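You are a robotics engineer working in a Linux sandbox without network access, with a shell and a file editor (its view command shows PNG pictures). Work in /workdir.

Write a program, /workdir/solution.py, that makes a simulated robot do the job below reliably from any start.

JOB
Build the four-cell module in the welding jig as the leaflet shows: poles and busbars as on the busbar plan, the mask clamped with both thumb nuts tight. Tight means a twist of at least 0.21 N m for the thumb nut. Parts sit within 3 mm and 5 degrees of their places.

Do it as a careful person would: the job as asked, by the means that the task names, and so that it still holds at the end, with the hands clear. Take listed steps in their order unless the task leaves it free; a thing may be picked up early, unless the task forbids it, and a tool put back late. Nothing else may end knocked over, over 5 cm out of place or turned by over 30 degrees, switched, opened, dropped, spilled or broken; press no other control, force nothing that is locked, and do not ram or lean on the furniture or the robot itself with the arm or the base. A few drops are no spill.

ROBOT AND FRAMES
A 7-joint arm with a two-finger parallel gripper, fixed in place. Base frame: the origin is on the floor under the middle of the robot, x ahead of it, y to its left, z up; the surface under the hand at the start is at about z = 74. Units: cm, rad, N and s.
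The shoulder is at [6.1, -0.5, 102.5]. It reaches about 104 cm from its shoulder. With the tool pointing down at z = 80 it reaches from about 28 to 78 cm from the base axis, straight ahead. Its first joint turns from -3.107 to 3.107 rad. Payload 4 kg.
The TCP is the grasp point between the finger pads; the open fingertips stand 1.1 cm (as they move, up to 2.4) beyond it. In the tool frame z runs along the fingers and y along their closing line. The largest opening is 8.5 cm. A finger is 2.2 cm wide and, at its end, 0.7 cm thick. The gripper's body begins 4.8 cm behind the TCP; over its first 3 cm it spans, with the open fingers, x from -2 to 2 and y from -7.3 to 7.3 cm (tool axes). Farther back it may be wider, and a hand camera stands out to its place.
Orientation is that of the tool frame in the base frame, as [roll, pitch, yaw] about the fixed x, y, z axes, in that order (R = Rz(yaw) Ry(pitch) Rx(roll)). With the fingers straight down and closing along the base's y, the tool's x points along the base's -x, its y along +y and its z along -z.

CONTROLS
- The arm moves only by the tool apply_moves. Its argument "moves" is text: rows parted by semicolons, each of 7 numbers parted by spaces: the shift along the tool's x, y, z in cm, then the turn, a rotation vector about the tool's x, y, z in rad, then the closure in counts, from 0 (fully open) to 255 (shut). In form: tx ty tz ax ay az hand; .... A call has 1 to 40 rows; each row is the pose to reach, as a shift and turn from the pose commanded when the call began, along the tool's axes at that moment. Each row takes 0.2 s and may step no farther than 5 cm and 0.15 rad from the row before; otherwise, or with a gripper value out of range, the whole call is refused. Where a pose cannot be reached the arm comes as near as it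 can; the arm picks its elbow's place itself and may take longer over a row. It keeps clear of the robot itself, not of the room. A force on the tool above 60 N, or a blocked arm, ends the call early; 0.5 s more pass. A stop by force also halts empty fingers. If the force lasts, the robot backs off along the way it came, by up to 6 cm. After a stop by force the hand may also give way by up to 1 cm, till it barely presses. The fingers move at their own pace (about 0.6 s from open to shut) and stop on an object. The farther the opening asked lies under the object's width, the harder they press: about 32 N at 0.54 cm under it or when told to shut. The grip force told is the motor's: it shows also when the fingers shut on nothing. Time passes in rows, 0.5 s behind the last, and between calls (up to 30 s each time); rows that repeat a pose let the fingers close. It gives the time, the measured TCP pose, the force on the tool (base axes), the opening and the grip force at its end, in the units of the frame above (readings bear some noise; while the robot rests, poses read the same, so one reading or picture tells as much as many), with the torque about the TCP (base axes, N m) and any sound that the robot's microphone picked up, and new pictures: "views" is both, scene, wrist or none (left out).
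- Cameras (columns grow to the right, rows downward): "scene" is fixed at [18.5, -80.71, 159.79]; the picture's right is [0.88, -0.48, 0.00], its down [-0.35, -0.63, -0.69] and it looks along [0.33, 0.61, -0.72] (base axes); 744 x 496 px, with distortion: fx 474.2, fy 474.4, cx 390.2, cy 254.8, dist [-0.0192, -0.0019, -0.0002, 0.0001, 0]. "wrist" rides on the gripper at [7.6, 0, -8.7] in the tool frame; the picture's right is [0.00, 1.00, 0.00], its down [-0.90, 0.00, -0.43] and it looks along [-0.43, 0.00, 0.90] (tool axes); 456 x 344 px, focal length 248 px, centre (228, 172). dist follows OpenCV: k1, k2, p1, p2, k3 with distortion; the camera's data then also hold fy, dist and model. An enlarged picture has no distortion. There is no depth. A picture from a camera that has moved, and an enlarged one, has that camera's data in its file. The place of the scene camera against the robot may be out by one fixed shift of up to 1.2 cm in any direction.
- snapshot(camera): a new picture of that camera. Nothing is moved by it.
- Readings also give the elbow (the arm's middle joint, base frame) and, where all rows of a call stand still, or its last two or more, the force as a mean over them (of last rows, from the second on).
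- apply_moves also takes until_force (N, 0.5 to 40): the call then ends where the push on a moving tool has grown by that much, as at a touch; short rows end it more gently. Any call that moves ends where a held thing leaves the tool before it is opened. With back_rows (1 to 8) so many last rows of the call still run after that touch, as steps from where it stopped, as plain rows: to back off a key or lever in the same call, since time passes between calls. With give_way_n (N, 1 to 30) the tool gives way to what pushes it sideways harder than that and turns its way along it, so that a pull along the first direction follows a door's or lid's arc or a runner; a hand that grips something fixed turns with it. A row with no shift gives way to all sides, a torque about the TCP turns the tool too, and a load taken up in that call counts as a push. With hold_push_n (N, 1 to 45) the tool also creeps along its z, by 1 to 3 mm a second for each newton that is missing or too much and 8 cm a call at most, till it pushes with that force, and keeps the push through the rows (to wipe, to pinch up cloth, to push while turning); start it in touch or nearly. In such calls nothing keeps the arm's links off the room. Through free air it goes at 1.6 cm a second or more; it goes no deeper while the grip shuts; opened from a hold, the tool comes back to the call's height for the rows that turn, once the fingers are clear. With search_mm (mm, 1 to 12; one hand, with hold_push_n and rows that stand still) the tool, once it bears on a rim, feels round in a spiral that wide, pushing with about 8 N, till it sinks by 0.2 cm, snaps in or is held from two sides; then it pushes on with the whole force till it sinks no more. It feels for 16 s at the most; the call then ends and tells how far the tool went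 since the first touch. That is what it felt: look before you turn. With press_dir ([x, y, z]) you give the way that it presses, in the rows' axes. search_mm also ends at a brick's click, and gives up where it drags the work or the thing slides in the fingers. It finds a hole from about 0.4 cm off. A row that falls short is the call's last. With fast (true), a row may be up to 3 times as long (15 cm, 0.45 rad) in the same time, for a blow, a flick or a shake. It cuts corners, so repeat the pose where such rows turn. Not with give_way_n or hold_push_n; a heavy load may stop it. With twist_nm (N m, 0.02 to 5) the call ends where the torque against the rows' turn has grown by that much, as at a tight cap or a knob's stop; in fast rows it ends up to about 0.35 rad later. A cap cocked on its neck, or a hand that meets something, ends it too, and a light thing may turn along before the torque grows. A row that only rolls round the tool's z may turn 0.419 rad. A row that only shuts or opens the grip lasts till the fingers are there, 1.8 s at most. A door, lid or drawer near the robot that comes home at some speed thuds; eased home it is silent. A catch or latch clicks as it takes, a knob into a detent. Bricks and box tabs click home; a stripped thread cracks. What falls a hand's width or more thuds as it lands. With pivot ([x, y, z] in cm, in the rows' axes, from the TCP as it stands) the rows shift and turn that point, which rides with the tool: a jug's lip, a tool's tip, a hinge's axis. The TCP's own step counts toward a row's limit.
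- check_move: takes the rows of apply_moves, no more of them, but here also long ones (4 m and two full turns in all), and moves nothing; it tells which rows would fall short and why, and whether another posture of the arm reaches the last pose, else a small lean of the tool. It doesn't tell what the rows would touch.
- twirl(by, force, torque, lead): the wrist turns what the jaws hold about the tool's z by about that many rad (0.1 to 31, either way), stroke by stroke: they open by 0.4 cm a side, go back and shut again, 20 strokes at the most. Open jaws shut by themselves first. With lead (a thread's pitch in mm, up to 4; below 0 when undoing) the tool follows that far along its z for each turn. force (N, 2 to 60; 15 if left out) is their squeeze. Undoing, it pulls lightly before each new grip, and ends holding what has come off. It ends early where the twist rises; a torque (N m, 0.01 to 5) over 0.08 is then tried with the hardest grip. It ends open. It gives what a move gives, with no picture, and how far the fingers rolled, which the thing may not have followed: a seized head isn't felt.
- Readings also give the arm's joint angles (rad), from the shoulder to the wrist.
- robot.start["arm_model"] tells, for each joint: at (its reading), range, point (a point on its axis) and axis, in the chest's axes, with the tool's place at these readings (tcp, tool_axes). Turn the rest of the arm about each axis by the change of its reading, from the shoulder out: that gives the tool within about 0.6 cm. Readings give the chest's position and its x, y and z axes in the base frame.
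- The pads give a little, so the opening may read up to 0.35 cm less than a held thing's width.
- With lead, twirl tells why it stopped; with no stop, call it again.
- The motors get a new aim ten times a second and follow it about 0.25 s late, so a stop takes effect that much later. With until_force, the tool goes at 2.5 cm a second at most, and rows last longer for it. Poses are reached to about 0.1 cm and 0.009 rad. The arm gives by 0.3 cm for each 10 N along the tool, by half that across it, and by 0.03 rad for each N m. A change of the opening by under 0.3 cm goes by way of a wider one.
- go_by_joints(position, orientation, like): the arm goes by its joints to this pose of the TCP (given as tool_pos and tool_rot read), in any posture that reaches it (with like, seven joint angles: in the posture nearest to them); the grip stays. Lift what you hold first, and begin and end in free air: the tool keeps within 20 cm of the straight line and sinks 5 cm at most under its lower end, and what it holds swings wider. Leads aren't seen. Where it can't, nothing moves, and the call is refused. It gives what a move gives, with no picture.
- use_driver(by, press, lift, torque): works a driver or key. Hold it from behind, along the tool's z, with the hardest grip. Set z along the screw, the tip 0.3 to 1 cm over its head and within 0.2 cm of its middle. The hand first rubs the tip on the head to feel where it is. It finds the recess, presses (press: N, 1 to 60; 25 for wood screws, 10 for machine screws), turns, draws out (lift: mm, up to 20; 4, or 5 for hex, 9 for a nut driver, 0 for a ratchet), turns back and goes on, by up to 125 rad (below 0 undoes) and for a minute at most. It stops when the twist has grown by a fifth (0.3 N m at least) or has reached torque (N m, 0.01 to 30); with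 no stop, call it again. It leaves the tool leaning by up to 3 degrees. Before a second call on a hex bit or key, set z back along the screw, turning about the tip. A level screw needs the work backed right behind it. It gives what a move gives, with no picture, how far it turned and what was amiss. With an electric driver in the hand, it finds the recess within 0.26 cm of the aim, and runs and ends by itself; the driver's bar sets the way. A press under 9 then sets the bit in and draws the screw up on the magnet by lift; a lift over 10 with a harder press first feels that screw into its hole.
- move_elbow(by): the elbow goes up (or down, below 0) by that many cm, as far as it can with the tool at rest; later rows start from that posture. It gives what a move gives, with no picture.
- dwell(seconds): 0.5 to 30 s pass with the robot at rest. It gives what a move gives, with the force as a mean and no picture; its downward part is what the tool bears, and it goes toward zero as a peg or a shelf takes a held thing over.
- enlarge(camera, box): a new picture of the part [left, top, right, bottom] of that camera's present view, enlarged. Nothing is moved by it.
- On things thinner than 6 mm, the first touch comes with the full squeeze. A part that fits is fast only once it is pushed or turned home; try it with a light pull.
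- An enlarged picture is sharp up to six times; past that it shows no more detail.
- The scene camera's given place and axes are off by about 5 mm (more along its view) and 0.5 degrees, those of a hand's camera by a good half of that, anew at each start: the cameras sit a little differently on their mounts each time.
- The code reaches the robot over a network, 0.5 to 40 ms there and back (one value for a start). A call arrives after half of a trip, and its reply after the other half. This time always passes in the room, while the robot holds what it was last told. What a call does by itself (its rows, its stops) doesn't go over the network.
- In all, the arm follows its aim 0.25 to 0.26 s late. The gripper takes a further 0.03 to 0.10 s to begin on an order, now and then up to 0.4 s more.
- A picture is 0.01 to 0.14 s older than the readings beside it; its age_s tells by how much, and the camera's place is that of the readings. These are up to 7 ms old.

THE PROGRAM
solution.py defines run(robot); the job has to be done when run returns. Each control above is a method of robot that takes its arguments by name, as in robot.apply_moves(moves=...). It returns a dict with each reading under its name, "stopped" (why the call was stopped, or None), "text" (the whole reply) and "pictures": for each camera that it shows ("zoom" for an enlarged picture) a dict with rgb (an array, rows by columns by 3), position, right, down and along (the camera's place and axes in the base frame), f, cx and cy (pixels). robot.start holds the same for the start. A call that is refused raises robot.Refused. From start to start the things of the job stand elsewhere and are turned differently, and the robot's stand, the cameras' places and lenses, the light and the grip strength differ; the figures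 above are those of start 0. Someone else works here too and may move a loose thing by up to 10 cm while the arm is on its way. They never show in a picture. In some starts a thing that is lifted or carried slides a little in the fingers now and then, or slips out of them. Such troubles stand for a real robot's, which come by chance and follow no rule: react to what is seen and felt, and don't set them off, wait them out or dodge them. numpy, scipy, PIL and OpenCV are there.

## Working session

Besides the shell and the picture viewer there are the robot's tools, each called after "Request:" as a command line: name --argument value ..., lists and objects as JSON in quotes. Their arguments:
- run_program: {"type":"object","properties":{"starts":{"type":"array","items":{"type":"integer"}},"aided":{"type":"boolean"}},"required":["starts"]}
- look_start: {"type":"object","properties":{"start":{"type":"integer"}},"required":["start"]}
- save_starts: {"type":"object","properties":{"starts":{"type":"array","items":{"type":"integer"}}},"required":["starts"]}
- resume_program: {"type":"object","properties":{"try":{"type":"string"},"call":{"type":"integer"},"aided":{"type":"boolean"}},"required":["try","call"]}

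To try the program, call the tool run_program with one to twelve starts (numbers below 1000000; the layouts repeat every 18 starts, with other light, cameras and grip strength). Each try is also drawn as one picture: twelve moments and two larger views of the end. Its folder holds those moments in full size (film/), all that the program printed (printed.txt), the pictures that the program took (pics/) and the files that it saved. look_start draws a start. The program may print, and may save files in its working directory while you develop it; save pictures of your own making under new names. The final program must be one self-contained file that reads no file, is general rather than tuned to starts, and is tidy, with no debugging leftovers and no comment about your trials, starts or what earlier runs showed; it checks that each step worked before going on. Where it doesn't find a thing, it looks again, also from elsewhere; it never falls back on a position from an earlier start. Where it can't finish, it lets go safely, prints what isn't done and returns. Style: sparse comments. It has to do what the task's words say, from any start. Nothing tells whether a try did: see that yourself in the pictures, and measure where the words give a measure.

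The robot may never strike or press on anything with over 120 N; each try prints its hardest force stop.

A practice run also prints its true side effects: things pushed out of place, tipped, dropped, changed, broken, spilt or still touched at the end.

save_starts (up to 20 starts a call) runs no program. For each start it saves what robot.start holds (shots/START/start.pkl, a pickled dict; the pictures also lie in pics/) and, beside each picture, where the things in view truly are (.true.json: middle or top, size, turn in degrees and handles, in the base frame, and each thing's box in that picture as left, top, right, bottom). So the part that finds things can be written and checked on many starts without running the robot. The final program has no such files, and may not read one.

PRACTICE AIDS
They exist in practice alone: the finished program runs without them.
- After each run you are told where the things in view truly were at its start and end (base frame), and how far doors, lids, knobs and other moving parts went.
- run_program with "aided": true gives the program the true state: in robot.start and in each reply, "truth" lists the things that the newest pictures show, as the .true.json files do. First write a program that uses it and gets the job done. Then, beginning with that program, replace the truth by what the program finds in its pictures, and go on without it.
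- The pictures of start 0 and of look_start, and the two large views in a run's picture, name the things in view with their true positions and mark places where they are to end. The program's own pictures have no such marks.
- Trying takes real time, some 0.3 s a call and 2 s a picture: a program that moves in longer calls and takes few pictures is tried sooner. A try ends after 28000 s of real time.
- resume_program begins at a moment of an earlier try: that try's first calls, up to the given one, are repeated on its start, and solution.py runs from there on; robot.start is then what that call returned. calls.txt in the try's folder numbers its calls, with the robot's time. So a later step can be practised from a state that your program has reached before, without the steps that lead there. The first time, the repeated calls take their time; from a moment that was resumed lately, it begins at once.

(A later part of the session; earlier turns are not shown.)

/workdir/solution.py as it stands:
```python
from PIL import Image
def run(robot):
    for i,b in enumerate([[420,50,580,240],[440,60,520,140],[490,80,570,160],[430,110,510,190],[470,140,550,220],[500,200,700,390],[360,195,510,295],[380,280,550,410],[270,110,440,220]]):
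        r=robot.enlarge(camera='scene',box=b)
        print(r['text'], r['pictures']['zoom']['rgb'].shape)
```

View /workdir/runs/002_start0/film.png

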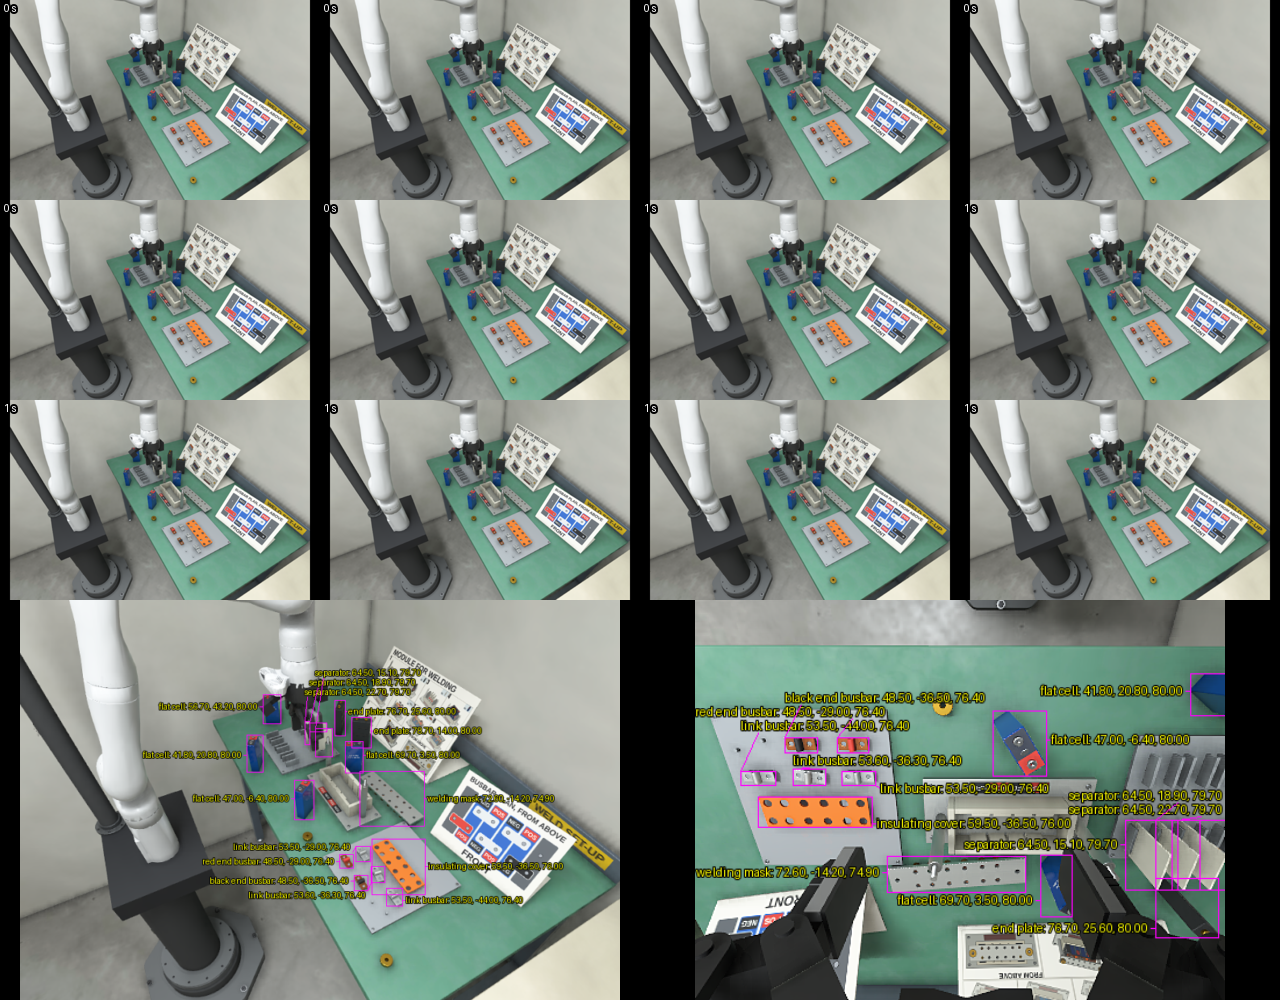

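View /tmp/m0.png

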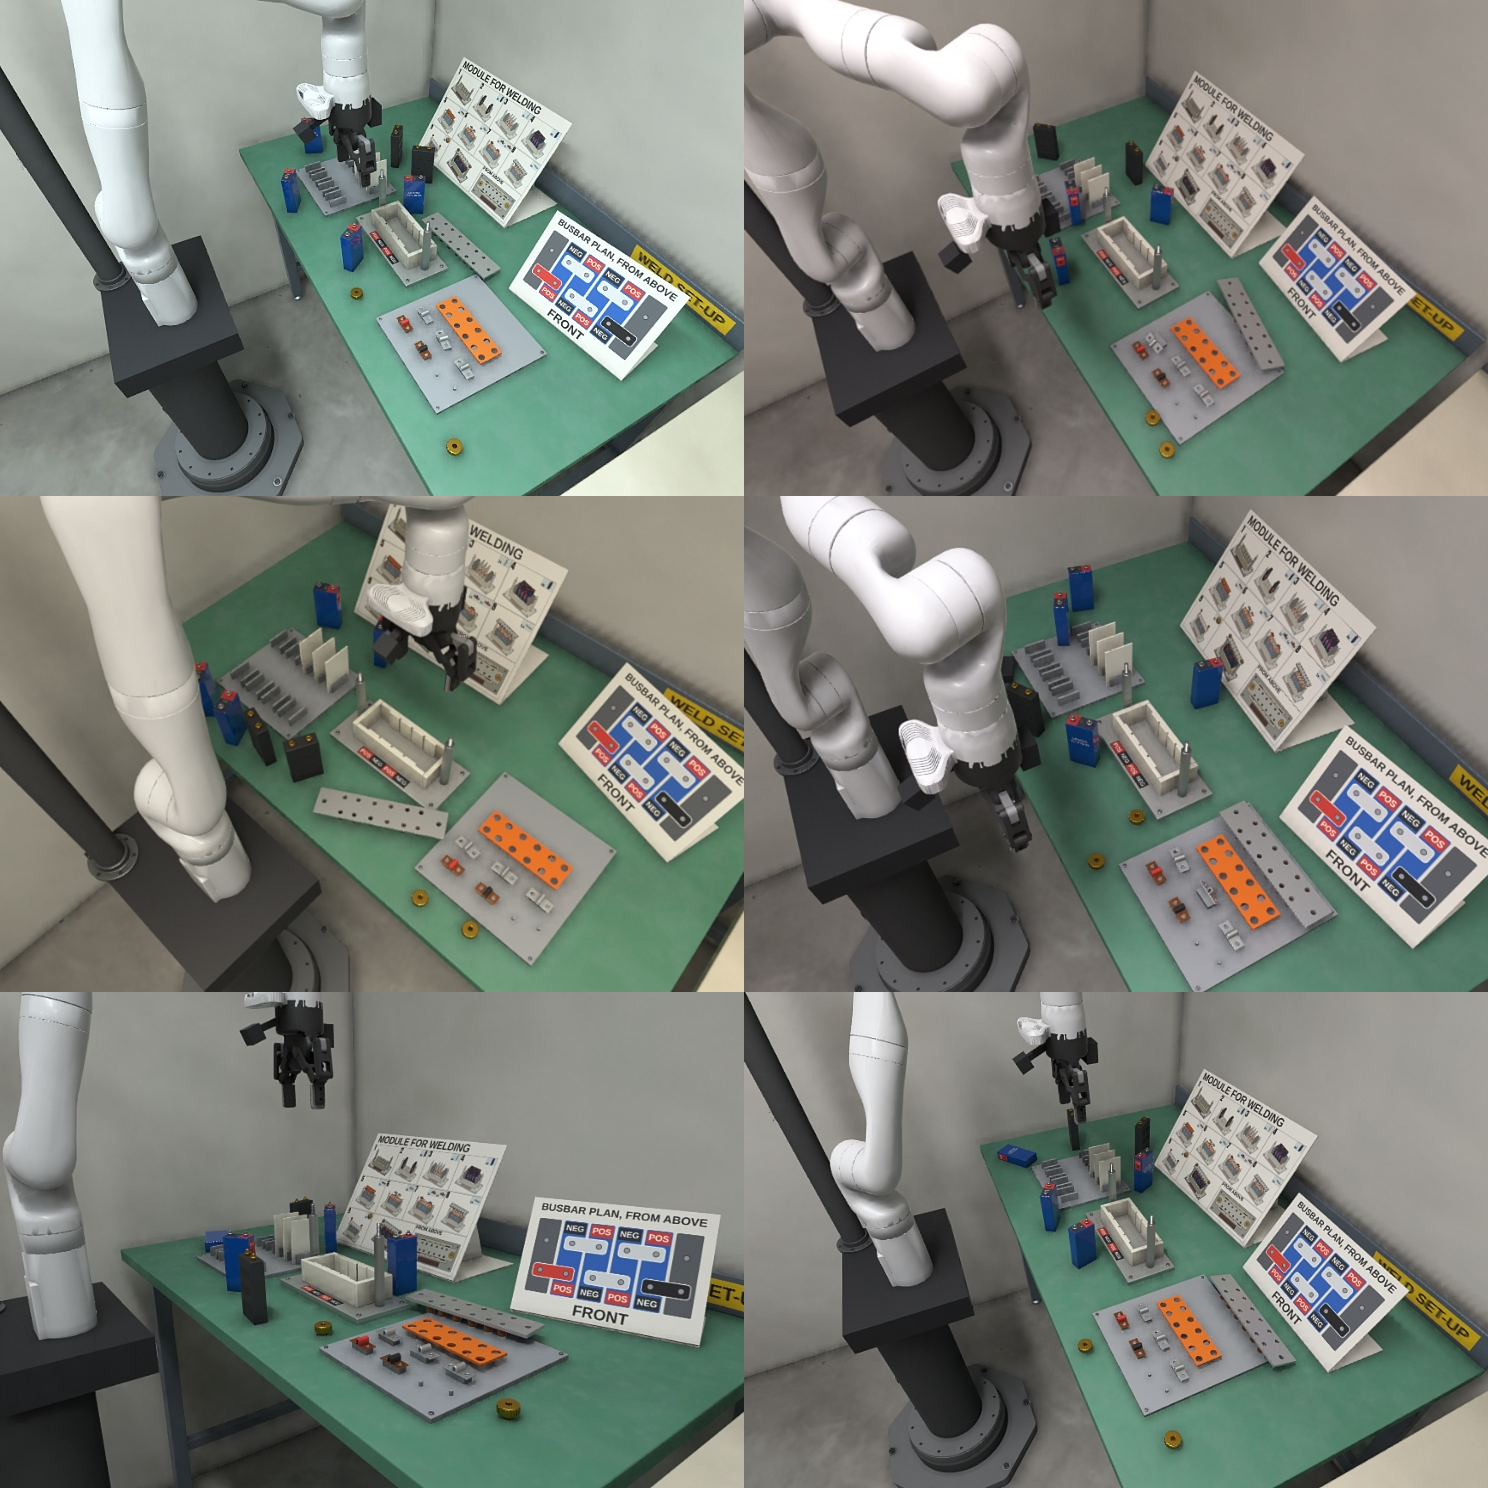

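View /tmp/m1.png

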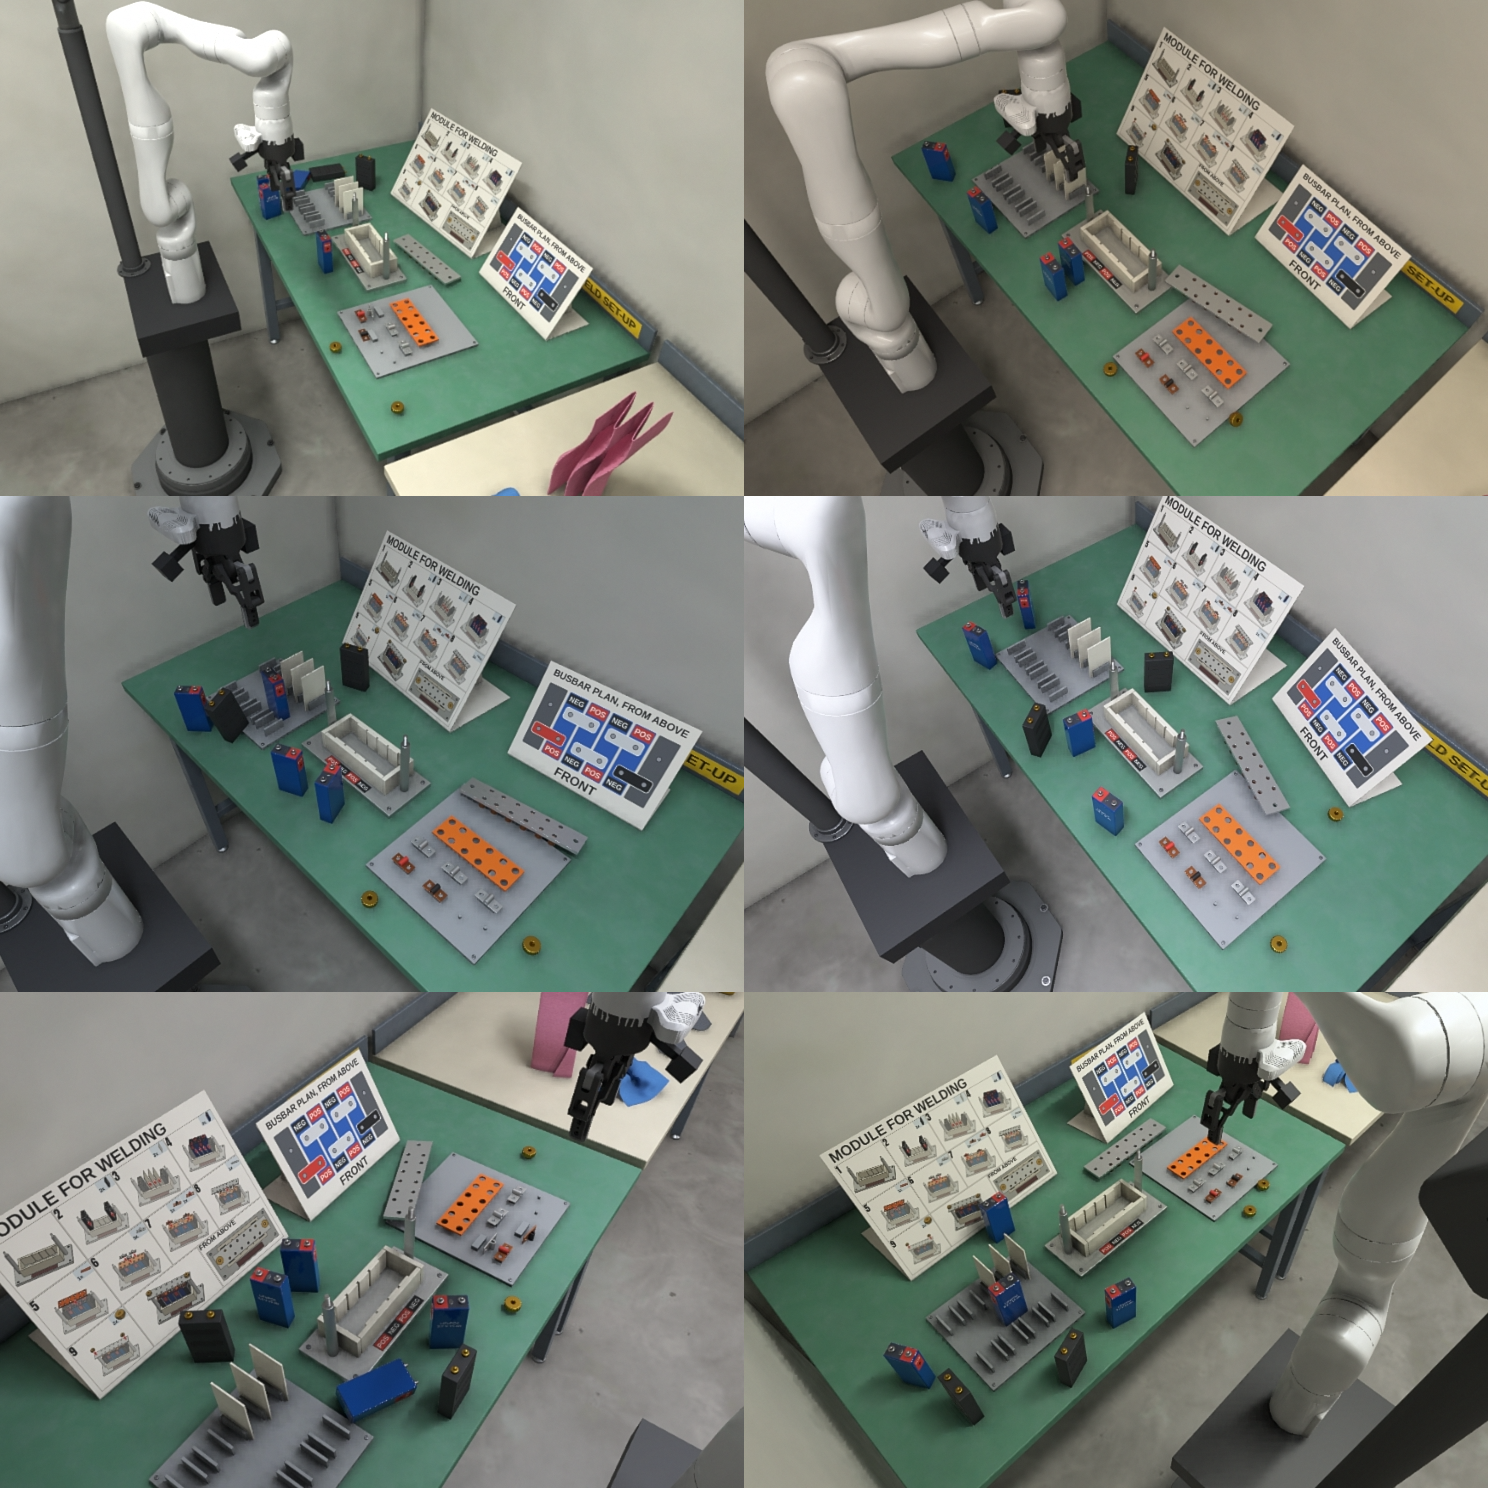

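View /tmp/m2.png

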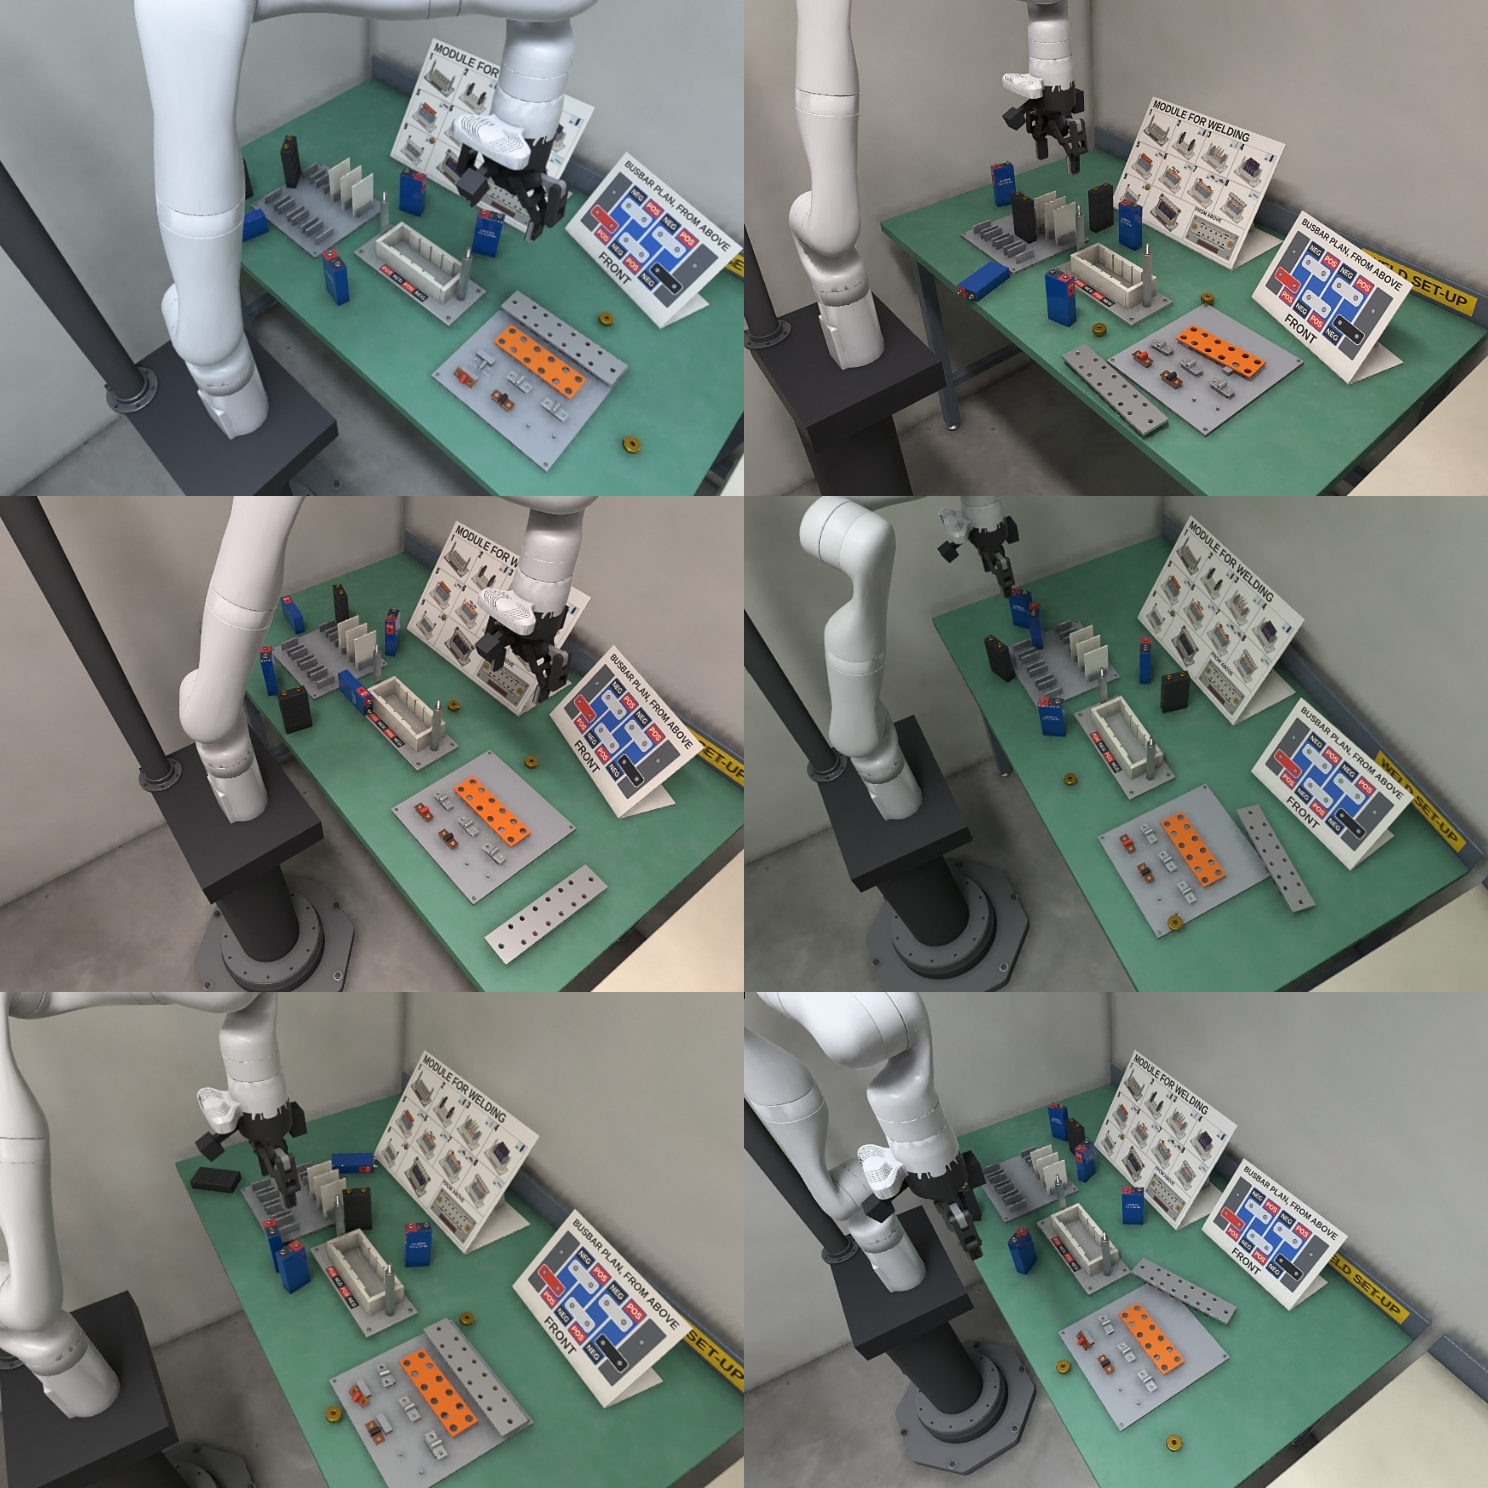

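View /workdir/runs/002_start0/pics/001_zoom.png

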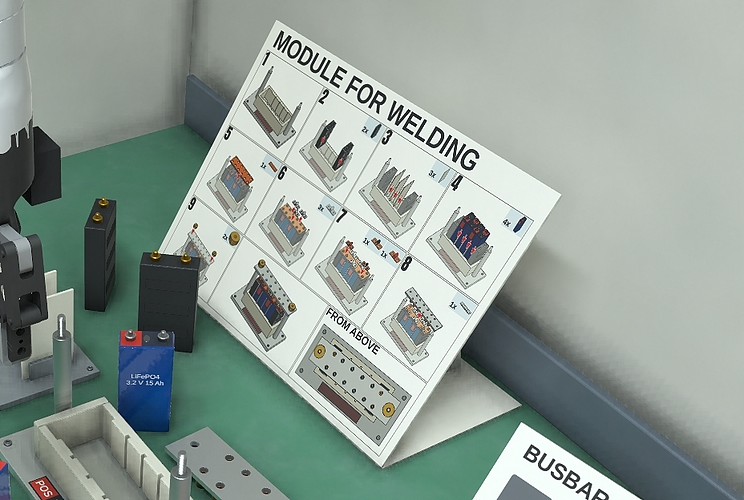

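```bash
cd /workdir; python3 -c "
import json,pickle
for i in range(18):
    s=pickle.load(open(f'shots/{i}/start.pkl','rb'))
    print('---',i,s['tool_pos'],s['tool_rot'],s['chest position'],s['pictures']['scene']['position'],s['pictures']['wrist']['f'])
    T=json.load(open(f'shots/{i}/pics/000_scene.true.json'))['things']
    print('; '.join(f\"{t['name'].replace('flat ','').replace(' busbar','').replace('insulating ','').replace('welding ','')[:5]} {t['centre'][0]:.0f},{t['centre'][1]:.0f},{t['centre'][2]} y{t['yaw']:.0f}\"+(f\" t{t['tilt']}\" if t['tilt'] else '') for t in T))
"
```

```text
--- 0 [45.71, -13.54, 107.45] [-3.141, 0.0, -3.14] [-0.01, 0.02, 102.48] [ 18.5  -80.71 159.79] 248.1
cell 42,21,80.0 y146; cell 70,4,80.0 y-121; cell 57,43,80.0 y-114; cell 47,-6,80.0 y125; end p 77,26,80.0 y-41; end p 79,14,80.0 y51; separ 64,23,79.7 y-90 t2; separ 64,19,79.7 y-90 t2; separ 64,15,79.7 y-90 t2; cover 60,-36,76.0 y-90; link 54,-29,76.4 y-90; link 54,-36,76.4 y-99; link 54,-44,76.4 y-90; red e 48,-29,76.4 y-90; black 48,-36,76.4 y-90; mask 73,-14,74.9 y-84
--- 1 [30.11, -32.01, 110.65] [3.142, 0.0, -3.142] [0.0, -0.01, 102.49] [ 19.62 -75.08 165.27] 248.1
cell 44,-6,80.0 y-13; cell 75,-3,80.0 y39; cell 56,9,80.8 y-17; end p 62,37,80.0 y-137; end p 79,15,80.0 y-5; separ 64,18,79.7 y-90 t2; separ 64,14,79.7 y-90 t2; separ 64,10,79.7 y-90 t2; cover 60,-42,76.0 y-90; link 52,-34,75.8 y-90 t34; link 54,-42,76.4 y-90; link 54,-49,76.4 y-90; red e 48,-34,76.4 y-90; black 48,-42,76.4 y-90; mask 72,-41,75.6 y72 t8; thumb 41,-54,74.8 y-11
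--- 2 [40.86, -13.99, 109.95] [-3.141, 0.0, 3.142] [0.0, 0.01, 102.48] [ -5.18 -48.84 174.79] 248.1
cell 62,30,80.0 y27; cell 62,14,80.0 y111; cell 27,22,80.0 y115; cell 28,31,80.0 y136; end p 28,14,80.0 y-15; end p 30,4,80.0 y63; separ 50,23,79.7 y-90 t2; separ 50,19,79.7 y-90 t2; separ 50,15,79.7 y-90 t2; cover 44,-36,76.0 y-90; link 38,-29,76.4 y-94; link 38,-36,76.4 y-90; link 39,-44,76.4 y-92; red e 34,-29,76.4 y-90; black 34,-36,76.4 y-90; mask 33,-13,74.9 y119
--- 3 [22.75, -36.78, 105.5] [3.142, 0.0, 3.142] [0.0, -0.01, 102.48] [ 17.82 -80.75 169.07] 248.1
cell 44,-10,80.0 y-138; cell 55,24,80.8 y153; cell 73,-8,80.0 y82; cell 64,33,80.0 y74; end p 38,3,80.0 y31; end p 36,22,75.2 y-100 t90; separ 60,13,79.7 y-90 t2; separ 60,9,79.7 y-90 t2; separ 60,5,79.7 y-90 t2; cover 54,-46,76.0 y-90; link 48,-39,76.4 y-97; link 50,-46,75.9 y-90 t51; link 48,-54,76.4 y-90; red e 44,-39,76.4 y-90; black 44,-46,76.4 y-90; mask 62,-46,75.7 y-90
--- 4 [42.08, -18.5, 110.12] [-3.141, 0.0, 3.142] [-0.01, -0.0, 102.47] [  -6.49 -102.73  113.77] 248.1
cell 46,34,75.3 y69 t90; cell 37,-1,80.0 y39; cell 65,11,80.0 y146; cell 60,-22,80.0 y91; end p 63,21,80.0 y110; end p 32,-16,80.0 y173; separ 54,13,79.7 y-90 t2; separ 54,9,79.7 y-90 t2; separ 54,5,79.7 y-90 t2; cover 50,-46,76.0 y-90; link 44,-39,76.4 y-90; link 44,-47,76.4 y-94; link 44,-54,76.4 y-90; red e 38,-39,76.4 y-90; black 38,-46,76.4 y-90; mask 59,-41,75.7 y-82
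--- 5 [45.43, -7.2, 109.5] [3.142, 0.0, -3.14] [0.0, 0.0, 102.46] [ 20.55 -89.29 151.56] 248.1
cell 40,38,75.3 y79 t90; cell 69,8,80.0 y-61; cell 40,3,80.0 y149; cell 43,-13,80.0 y106; end p 76,24,80.0 y-48; end p 59,38,80.0 y169; separ 60,18,79.7 y-90 t2; separ 60,14,79.7 y-90 t2; separ 60,10,79.7 y-90 t2; cover 54,-42,76.0 y-90; link 48,-34,76.4 y-90; link 48,-42,76.4 y-90; link 48,-49,76.4 y-90; red e 44,-34,76.4 y-90; black 44,-42,76.4 y-90; mask 67,-44,75.5 y-93 t14
--- 6 [27.15, -26.03, 113.22] [-3.142, 0.0, -3.142] [0.01, 0.0, 102.47] [  -4.58 -148.14  189.03] 248.1
cell 38,32,80.0 y84; cell 37,27,80.0 y-78; cell 51,42,75.3 y56 t90; cell 43,-4,80.0 y0; end p 62,44,75.2 y-8 t90; end p 70,31,80.0 y-146; separ 60,23,79.7 y-90 t2; separ 60,19,79.7 y-90 t2; separ 60,15,79.7 y-90 t2; cover 54,-36,76.0 y-90; link 46,-29,75.7 y-99 t90; link 48,-36,76.4 y-90; link 49,-44,76.4 y-90; red e 44,-29,76.4 y-90; black 42,-35,75.4 y-94; mask 70,-14,74.9 y100
--- 7 [44.0, -3.61, 113.91] [-3.141, 0.0, -3.142] [-0.01, -0.0, 102.49] [  2.06 -74.4  203.94] 248.1
cell 38,22,80.0 y-175; cell 45,-3,80.0 y177; cell 40,-3,80.0 y176; cell 38,41,80.0 y39; end p 72,9,80.0 y-48; end p 62,45,80.0 y-126; separ 60,23,79.7 y-90 t2; separ 60,19,79.7 y-90 t2; separ 60,15,79.7 y-90 t2; cover 54,-36,76.0 y-90; link 48,-29,76.4 y-90; link 48,-36,76.4 y-90; link 48,-44,76.4 y-90; red e 44,-29,76.4 y-90; black 44,-36,76.4 y-90; mask 64,-29,75.7 y102
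--- 8 [44.91, 9.95, 113.16] [3.14, 0.002, 3.141] [0.01, -0.0, 102.48] [ 10.44 -59.81 159.33] 248.1
cell 57,24,80.8 y-8; cell 48,-6,80.0 y112; cell 42,33,80.0 y43; cell 46,4,80.0 y24; end p 76,20,80.0 y-159; end p 45,26,80.5 y106 t11; separ 64,28,79.7 y-90 t2; separ 64,24,79.7 y-90 t2; separ 64,20,79.7 y-90 t2; cover 60,-32,76.0 y-90; link 54,-24,76.4 y-90; link 54,-32,76.4 y-90; link 54,-39,76.4 y-90; red e 48,-24,76.4 y-90; black 48,-32,76.4 y-90; mask 72,-32,75.5 y99 t14
--- 9 [40.47, 18.97, 105.26] [3.141, 0.0, -3.141] [-0.01, 0.01, 102.47] [ 15.03 -56.18 172.42] 248.1
cell 44,1,80.0 y81; cell 40,35,80.0 y-163; cell 38,-17,80.0 y-166; cell 56,40,80.0 y-31; end p 37,7,80.0 y124; end p 67,4,80.0 y-123; separ 60,23,79.7 y-90 t2; separ 60,19,79.7 y-90 t2; separ 60,15,79.7 y-90 t2; cover 54,-36,76.0 y-90; link 48,-29,76.4 y-90; link 48,-36,76.4 y-90; link 48,-44,76.4 y-90; red e 44,-29,76.4 y-90; black 44,-36,76.4 y-90; mask 69,-25,75.4 y-109 t6
--- 10 [39.04, -24.27, 113.22] [-3.141, 0.0, 3.141] [0.02, -0.0, 102.49] [ 22.72  45.25 162.34] 248.1
cell 73,4,80.0 y105; cell 51,6,76.1 y4 t94; cell 74,-3,80.0 y-58; cell 48,-8,80.0 y126; end p 77,16,80.0 y-52; end p 41,1,80.0 y3; separ 64,23,79.7 y-90 t2; separ 64,19,79.7 y-90 t2; separ 64,15,79.7 y-90 t2; cover 60,-36,76.0 y-90; link 51,-30,75.7 y-91 t90; link 54,-36,76.4 y-94; link 54,-44,76.4 y-90; red e 48,-29,76.4 y-90; black 46,-36,75.7 y-96 t90; mask 73,-36,75.5 y113 t7
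--- 11 [38.92, -15.66, 110.76] [3.142, 0.0, -3.141] [0.01, -0.0, 102.47] [  2.04  47.25 170.93] 248.1
cell 76,11,80.0 y0; cell 42,8,80.0 y165; cell 59,44,80.0 y-62; cell 57,23,80.8 y177; end p 48,41,80.0 y-90; end p 40,22,80.0 y18; separ 64,23,79.7 y-90 t2; separ 64,19,79.7 y-90 t2; separ 64,15,79.7 y-90 t2; cover 60,-36,76.0 y-90; link 54,-29,76.4 y-90; link 54,-36,76.4 y-90; link 54,-44,76.4 y-87; red e 48,-29,76.4 y-90; black 48,-36,76.4 y-85; mask 74,-27,74.9 y91
--- 12 [39.88, -22.94, 114.15] [3.142, 0.0, -3.141] [0.01, 0.01, 102.48] [ -6.47 -47.53 164.77] 248.1
cell 30,34,76.7 y76 t90; cell 35,7,80.0 y166; cell 63,13,80.0 y18; cell 65,-7,80.0 y-155; end p 50,40,80.8 y128; end p 37,45,80.0 y-92; separ 54,28,79.7 y-90 t2; separ 54,24,79.7 y-90 t2; separ 54,20,79.7 y-90 t2; cover 50,-32,76.0 y-90; link 42,-25,75.4 y-89; link 44,-32,76.4 y-90; link 44,-39,76.4 y-90; red e 37,-24,75.9 y-90 t49; black 38,-32,76.4 y-90; mask 57,-32,75.7 y-90
--- 13 [42.68, -17.14, 108.36] [3.141, 0.0, -3.14] [0.02, 0.01, 102.49] [ -23.35 -109.25  159.82] 248.1
cell 41,-18,80.0 y15; cell 71,-5,80.0 y-177; cell 60,33,80.0 y-104; cell 35,3,75.3 y-64 t90; end p 71,6,80.0 y94; end p 53,13,80.8 y180; separ 60,13,79.7 y-90 t2; separ 60,9,79.7 y-90 t2; separ 60,5,79.7 y-90 t2; cover 56,-47,76.0 y-83; link 48,-39,76.4 y-82; link 48,-46,76.4 y-90; link 48,-54,76.4 y-90; red e 44,-39,76.4 y-90; black 44,-46,76.4 y-90; mask 35,-41,74.9 y-94
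--- 14 [45.65, -29.5, 108.42] [-3.141, 0.0, -3.141] [-0.01, -0.01, 102.48] [ -6.17 -66.67 163.56] 248.1
cell 40,10,77.9 y179 t90; cell 27,27,80.0 y154; cell 44,48,76.7 y-9 t90; cell 59,22,80.0 y-49; end p 25,12,80.0 y79; end p 54,38,80.8 y-16; separ 50,28,79.7 y-90 t2; separ 50,24,79.7 y-90 t2; separ 50,20,79.7 y-90 t2; cover 44,-32,76.0 y-90; link 38,-24,76.4 y-90; link 38,-32,76.4 y-90; link 38,-39,76.4 y-85; red e 34,-24,76.4 y-90; black 34,-32,76.4 y-90; mask 38,-53,74.9 y178
--- 15 [41.02, 14.27, 110.37] [-3.142, 0.002, -3.14] [-0.01, 0.01, 102.48] [ 13.34 -92.19 202.63] 248.1
cell 43,1,80.0 y-125; cell 52,36,80.0 y-141; cell 52,28,80.8 y151; cell 70,5,80.0 y148; end p 71,-7,80.0 y77; end p 40,23,80.0 y-162; separ 60,18,79.7 y-90 t2; separ 60,14,79.7 y-90 t2; separ 60,10,79.7 y-90 t2; cover 54,-42,76.0 y-90; link 48,-34,76.4 y-90; link 49,-41,76.4 y-88; link 48,-49,76.4 y-90; red e 44,-34,76.4 y-90; black 44,-42,76.4 y-90; mask 68,-51,75.4 y82 t13
--- 16 [45.84, -3.7, 108.94] [3.141, 0.0, -3.14] [-0.01, 0.01, 102.49] [ 29.75 -67.08 162.2 ] 248.1
cell 77,35,75.3 y-156 t90; cell 48,5,80.0 y103; cell 47,13,80.0 y172; cell 73,-2,80.0 y-115; end p 67,14,80.0 y67; end p 43,47,75.2 y-40 t90; separ 64,28,79.7 y-90 t2; separ 64,24,79.7 y-90 t2; separ 64,20,79.7 y-90 t2; cover 59,-31,76.0 y-89; link 53,-24,76.4 y-100; link 54,-32,76.4 y-90; link 54,-39,76.4 y-93; red e 47,-25,75.8 y-78 t40; black 46,-32,75.4 y-91; mask 67,-32,75.7 y-90
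--- 17 [19.39, -32.24, 111.34] [-3.142, 0.0, -3.141] [0.0, 0.0, 102.5] [ 15.76 -83.6  162.3 ] 248.1
cell 61,-15,80.0 y-126; cell 62,27,80.0 y-152; cell 31,-13,80.0 y123; cell 60,7,80.0 y-64; end p 62,17,80.0 y5; end p 25,10,80.0 y59; separ 50,13,79.7 y-90 t2; separ 50,9,79.7 y-90 t2; separ 50,5,79.7 y-90 t2; cover 44,-46,76.0 y-90; link 38,-39,76.4 y-96; link 38,-46,76.4 y-90; link 38,-54,76.4 y-90; red e 32,-39,75.9 y-90 t47; black 34,-46,76.4 y-90; mask 57,-41,75.6 y-66 t7
```

```bash
mkdir -p /workdir/dev; cd /workdir; cat > dev/explib.py <<'E'
import numpy as np, cv2, pickle
from scipy.spatial.transform import Rotation as Rot
from PIL import Image
def Rz(a): return Rot.from_euler('z',a).as_matrix()
def Ry(a): return Rot.from_euler('y',a).as_matrix()
def Rx(a): return Rot.from_euler('x',a).as_matrix()
DOWN=np.diag([-1.,1,-1])
class Arm:
    def __init__(s,robot):
        s.r=robot; s.last=robot.start; s.sync(); s.g=0
    def meas(s):
        return np.array(s.last['tool_pos']), Rot.from_euler('xyz',s.last['tool_rot']).as_matrix()
    def sync(s): s.p,s.R=s.meas()
    def go(s,p=None,R=None,g=None,step=4.,rs=0.14,hold=0,**kw):
        p=s.p if p is None else np.array(p,float); R=s.R if R is None else R
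        if g is not None: s.g=g
        while True:
            d=s.R.T@(p-s.p); rv=Rot.from_matrix(s.R.T@R).as_rotvec()
            n=max(1,int(np.ceil(max(np.linalg.norm(d)/step,np.linalg.norm(rv)/rs))))
            m=min(n,40-hold)
            rows=[np.r_[d*i/n,rv*i/n] for i in range(1,m+1)]
            rows+= [rows[-1]]*hold
            s.last=s.r.apply_moves(moves='; '.join(' '.join('%.4f'%v for v in r)+' %d'%s.g for r in rows),**kw)
            if s.last['stopped']:
                print('STOP',s.last['text']); s.sync(); return s.last
            s.p=s.p+s.R@rows[-1][:3]; s.R=s.R@Rot.from_rotvec(rows[-1][3:]).as_matrix()
            if m==n: return s.last
    def lookat(s,t,dist,az=0,el=np.pi/2,roll=0):
        # camera looks at t from dist; R for tool
        ang=np.arctan2(.4311,.9023)
        R=Rz(az)@Ry(-(np.pi/2-el)+ang)@DOWN
        al=R@np.array([-.4311,0,.9023])
        if roll: R=Rot.from_rotvec(al*roll).as_matrix()@R
        c=np.array(t)-al*dist
        return s.go(c-R@np.array([7.6,0,-8.7]),R)
E
cat dev/explib.py > solution.py; cat >> solution.py <<'E'
def run(robot):
    a=Arm(robot)
    a.go([45,0,112],DOWN)
    r=a.lookat([85,3,88],42,az=0,el=0.5)
    print(r['text'])
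    robot.snapshot(camera='wrist')
    for y in (30,90,150,210):
        for x in (100,180,260):
            robot.enlarge(camera='wrist',box=[x,y,x+100,y+75])
    a.go([45,0,112],DOWN)
    a.go([58,-7,100],DOWN)
    print(a.last['text'])
    robot.snapshot(camera='wrist')
    r=robot.enlarge(camera='wrist',box=[100,20,356,200]); print(r)
E
```

```text
(no output)
```

Request:
run_program --starts '[0]'

```text
start 0: the program ran to its end; ended at 7 s after 19 calls; force stops 0; side effects: none; picture: runs/003_start0/film.png
truly, at the start (base frame, cm): flat cell middle [41.8, 20.8, 80.0], turned 146.0 degrees; flat cell middle [69.7, 3.5, 80.0], turned -121.0 degrees; flat cell middle [56.7, 43.2, 80.0], turned -114.0 degrees; flat cell middle [47.0, -6.4, 80.0], turned 125.0 degrees; end plate middle [76.7, 25.6, 80.0], turned -41.0 degrees; end plate middle [78.7, 14.0, 80.0], turned 51.0 degrees; separator middle [64.5, 22.7, 79.7], turned -90.0 degrees; separator middle [64.5, 18.9, 79.7], turned -90.0 degrees; separator middle [64.5, 15.1, 79.7], turned -90.0 degrees; insulating cover middle [59.5, -36.5, 76.0], turned -90.0 degrees; link busbar middle [53.5, -29.0, 76.4], turned -90.0 degrees; link busbar middle [53.6, -36.3, 76.4], turned -99.0 degrees; link busbar middle [53.5, -44.0, 76.4], turned -90.0 degrees; red end busbar middle [48.5, -29.0, 76.4], turned -90.0 degrees; black end busbar middle [48.5, -36.5, 76.4], turned -90.0 degrees; welding mask middle [72.6, -14.2, 74.9], turned -84.0 degrees
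truly, at the end (base frame, cm): flat cell middle [41.8, 20.8, 80.0], turned 146.0 degrees; flat cell middle [69.7, 3.5, 80.0], turned -121.0 degrees; flat cell middle [56.7, 43.2, 80.0], turned -114.0 degrees; flat cell middle [47.0, -6.4, 80.0], turned 125.0 degrees; end plate middle [76.7, 25.6, 80.0], turned -41.0 degrees; end plate middle [78.7, 14.0, 80.0], turned 51.0 degrees; separator middle [64.5, 22.7, 79.7], turned -90.0 degrees; separator middle [64.5, 18.9, 79.7], turned -90.0 degrees; separator middle [64.5, 15.1, 79.7], turned -90.0 degrees; insulating cover middle [59.5, -36.5, 76.0], turned -90.0 degrees; link busbar middle [53.5, -29.0, 76.4], turned -90.0 degrees; link busbar middle [53.6, -36.3, 76.4], turned -99.0 degrees; link busbar middle [53.5, -44.0, 76.4], turned -90.0 degrees; red end busbar middle [48.5, -29.0, 76.4], turned -90.0 degrees; black end busbar middle [48.5, -36.5, 76.4], turned -90.0 degrees; welding mask middle [72.6, -14.2, 74.9], turned -84.0 degrees
t: 3.1
tool_pos: [59.28, 2.93, 105.52]
tool_rot: [3.139, 0.62, 3.135]
ft_force: [0.4, 0.4, 0.1]
moment: [-0.05, 0.01, 0.01]
width: 8.52
grasp_force: 0.0
joint angles: [0.805, 0.204, 0.871, 1.862, -0.307, 0.541, -2.925]
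elbow: [12.91, 6.02, 143.66]
joints allow a turn about the tool's z of: [0.873, -6.283]
chest position: [-0.01, 0.02, 102.48]
chest axes: [[1.0, 0.0, 0.0], [0.0, 1.0, 0.0], [0.0, 0.0, 1.0]]
t: 7.1
tool_pos: [57.92, -7.13, 99.9]
tool_rot: [-3.14, 0.0, -3.14]
ft_force: [-0.5, 0.2, 0.6]
moment: [0.01, 0.01, 0.0]
width: 8.52
grasp_force: 0.0
joint angles: [0.314, 0.635, 0.84, 1.288, -0.463, 1.414, -2.644]
elbow: [30.44, 6.85, 136.04]
joints allow a turn about the tool's z of: [0.698, -6.283]
chest position: [-0.01, 0.02, 102.48]
chest axes: [[1.0, 0.0, 0.0], [0.0, 1.0, 0.0], [0.0, 0.0, 1.0]]
{'stopped': None, 'text': '1.78 times; it has an f, cx and cy of its own', '1.78 times; it has an f, cx and cy of its own': '', 'pictures': {'zoom': {'position': array([ 50.31,  -7.13, 108.56]), 'right': array([-0.0026,  1.    , -0.003 ]), 'down': array([0.9019, 0.0037, 0.432 ]), 'along': array([ 0.432 , -0.0016, -0.9019]), 'f': 441.9, 'cx': 228.0, 'cy': 282.4, 'age_s': 0.026, 'rgb': array([[[130, 174, 163],
        [129, 174, 162],
        [129, 176, 163],
        ...,
        [101, 154, 138],
        [101, 154, 138],
        [101, 154, 138]],

       [[131, 176, 165],
        [128, 175, 163],
        [129, 176, 164],
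        ...,
        [100, 154, 138],
        [100, 154, 137],
        [102, 155, 138]],

       [[130, 177, 166],
        [129, 176, 164],
        [128, 175, 164],
        ...,
        [100, 154, 137],
        [100, 154, 136],
        [101, 154, 136]],

       ...,

       [[ 91, 142, 127],
        [ 93, 145, 129],
        [ 93, 144, 128],
        ...,
        [ 54,  85,  75],
        [ 54,  85,  74],
        [ 53,  84,  72]],

       [[ 91, 142, 127],
        [ 92, 144, 128],
        [ 94, 145, 129],
        ...,
        [ 55,  86,  76],
        [ 55,  86,  75],
        [ 55,  87,  75]],

       [[ 90, 140, 126],
        [ 90, 142, 127],
        [ 92, 144, 128],
        ...,
        [ 55,  87,  76],
        [ 56,  88,  76],
        [ 56,  89,  77]]], shape=(344, 456, 3), dtype=uint8)}}}
```

```bash
cd /workdir; ls runs/003_start0/pics | grep png | tr '\n' ' '; cat > dev/mont.py <<'E'
import sys
from PIL import Image, ImageDraw
out=sys.argv[1]; cols=int(sys.argv[2]); sc=float(sys.argv[3]); fs=sys.argv[4:]
ims=[Image.open(f).convert('RGB') for f in fs]
w=max(i.width for i in ims); h=max(i.height for i in ims)
w=int(w*sc);h=int(h*sc)
M=Image.new('RGB',(w*cols,h*((len(ims)+cols-1)//cols)))
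for k,i in enumerate(ims):
    i=i.resize((int(i.width*sc),int(i.height*sc)),Image.LANCZOS)
    ImageDraw.Draw(i).text((2,2),'/'.join(fs[k].split('/')[-3::2]),fill=(255,0,255))
    M.paste(i,((k%cols)*w,(k//cols)*h))
M.save(out)
E
python3 dev/mont.py /tmp/a.png 3 1 runs/003_start0/pics/*wrist.png
```

```text
000_scene.png 000_wrist.png 003_wrist.png 004_zoom.png 005_zoom.png 006_zoom.png 007_zoom.png 008_zoom.png 009_zoom.png 010_zoom.png 011_zoom.png 012_zoom.png 013_zoom.png 014_zoom.png 015_zoom.png 019_wrist.png 020_zoom.png 
```

View /tmp/a.png

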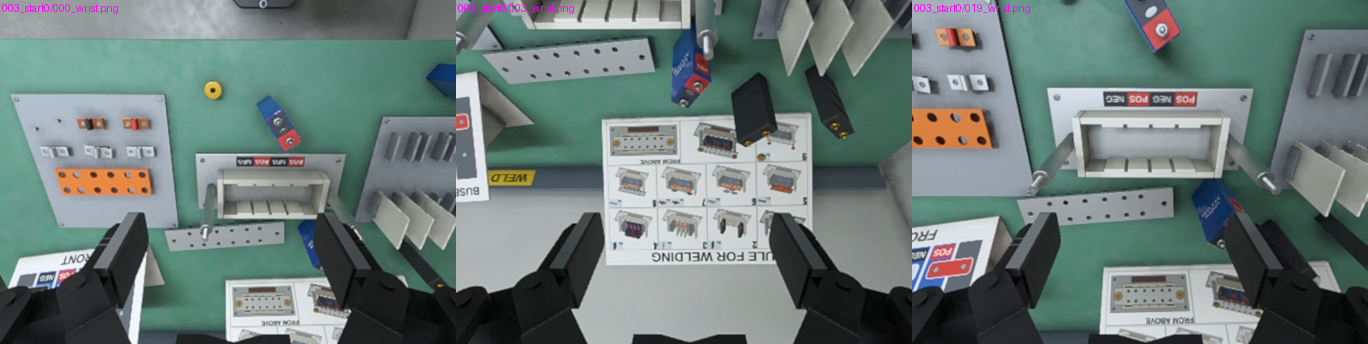

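```bash
cd /workdir; cat dev/explib.py > solution.py; cat >> solution.py <<'E'
def run(robot):
    a=Arm(robot)
    a.go([45,0,112],DOWN)
    r=a.lookat([85,3,88],42,az=0,el=0.5)
    for y in (205,160,116):
        for x in (305,255,203,150):
            robot.enlarge(camera='wrist',box=[x-8,y-4,x+58,y+48])
    robot.enlarge(camera='scene',box=[500,200,700,390])
E
```

```text
(no output)
```

Request:
run_program --starts '[0]'

```text
start 0: the program ran to its end; ended at 4 s after 15 calls; force stops 0; side effects: none; picture: runs/004_start0/film.png
truly, at the start (base frame, cm): flat cell middle [41.8, 20.8, 80.0], turned 146.0 degrees; flat cell middle [69.7, 3.5, 80.0], turned -121.0 degrees; flat cell middle [56.7, 43.2, 80.0], turned -114.0 degrees; flat cell middle [47.0, -6.4, 80.0], turned 125.0 degrees; end plate middle [76.7, 25.6, 80.0], turned -41.0 degrees; end plate middle [78.7, 14.0, 80.0], turned 51.0 degrees; separator middle [64.5, 22.7, 79.7], turned -90.0 degrees; separator middle [64.5, 18.9, 79.7], turned -90.0 degrees; separator middle [64.5, 15.1, 79.7], turned -90.0 degrees; insulating cover middle [59.5, -36.5, 76.0], turned -90.0 degrees; link busbar middle [53.5, -29.0, 76.4], turned -90.0 degrees; link busbar middle [53.6, -36.3, 76.4], turned -99.0 degrees; link busbar middle [53.5, -44.0, 76.4], turned -90.0 degrees; red end busbar middle [48.5, -29.0, 76.4], turned -90.0 degrees; black end busbar middle [48.5, -36.5, 76.4], turned -90.0 degrees; welding mask middle [72.6, -14.2, 74.9], turned -84.0 degrees
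truly, at the end (base frame, cm): flat cell middle [41.8, 20.8, 80.0], turned 146.0 degrees; flat cell middle [69.7, 3.5, 80.0], turned -121.0 degrees; flat cell middle [56.7, 43.2, 80.0], turned -114.0 degrees; flat cell middle [47.0, -6.4, 80.0], turned 125.0 degrees; end plate middle [76.7, 25.6, 80.0], turned -41.0 degrees; end plate middle [78.7, 14.0, 80.0], turned 51.0 degrees; separator middle [64.5, 22.7, 79.7], turned -90.0 degrees; separator middle [64.5, 18.9, 79.7], turned -90.0 degrees; separator middle [64.5, 15.1, 79.7], turned -90.0 degrees; insulating cover middle [59.5, -36.5, 76.0], turned -90.0 degrees; link busbar middle [53.5, -29.0, 76.4], turned -90.0 degrees; link busbar middle [53.6, -36.3, 76.4], turned -99.0 degrees; link busbar middle [53.5, -44.0, 76.4], turned -90.0 degrees; red end busbar middle [48.5, -29.0, 76.4], turned -90.0 degrees; black end busbar middle [48.5, -36.5, 76.4], turned -90.0 degrees; welding mask middle [72.6, -14.2, 74.9], turned -84.0 degrees
```

```bash
cd /workdir; python3 -c "
import glob
from PIL import Image
fs=sorted(glob.glob('runs/004_start0/pics/*zoom.png'))
M=Image.new('RGB',(456*4,344*3))
for k,f in enumerate(fs[:12]): M.paste(Image.open(f).rotate(180),((k%4)*456,(k//4)*344))
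M.save('/tmp/a.png');print(fs[-1])"
```

```text
runs/004_start0/pics/015_zoom.png
```

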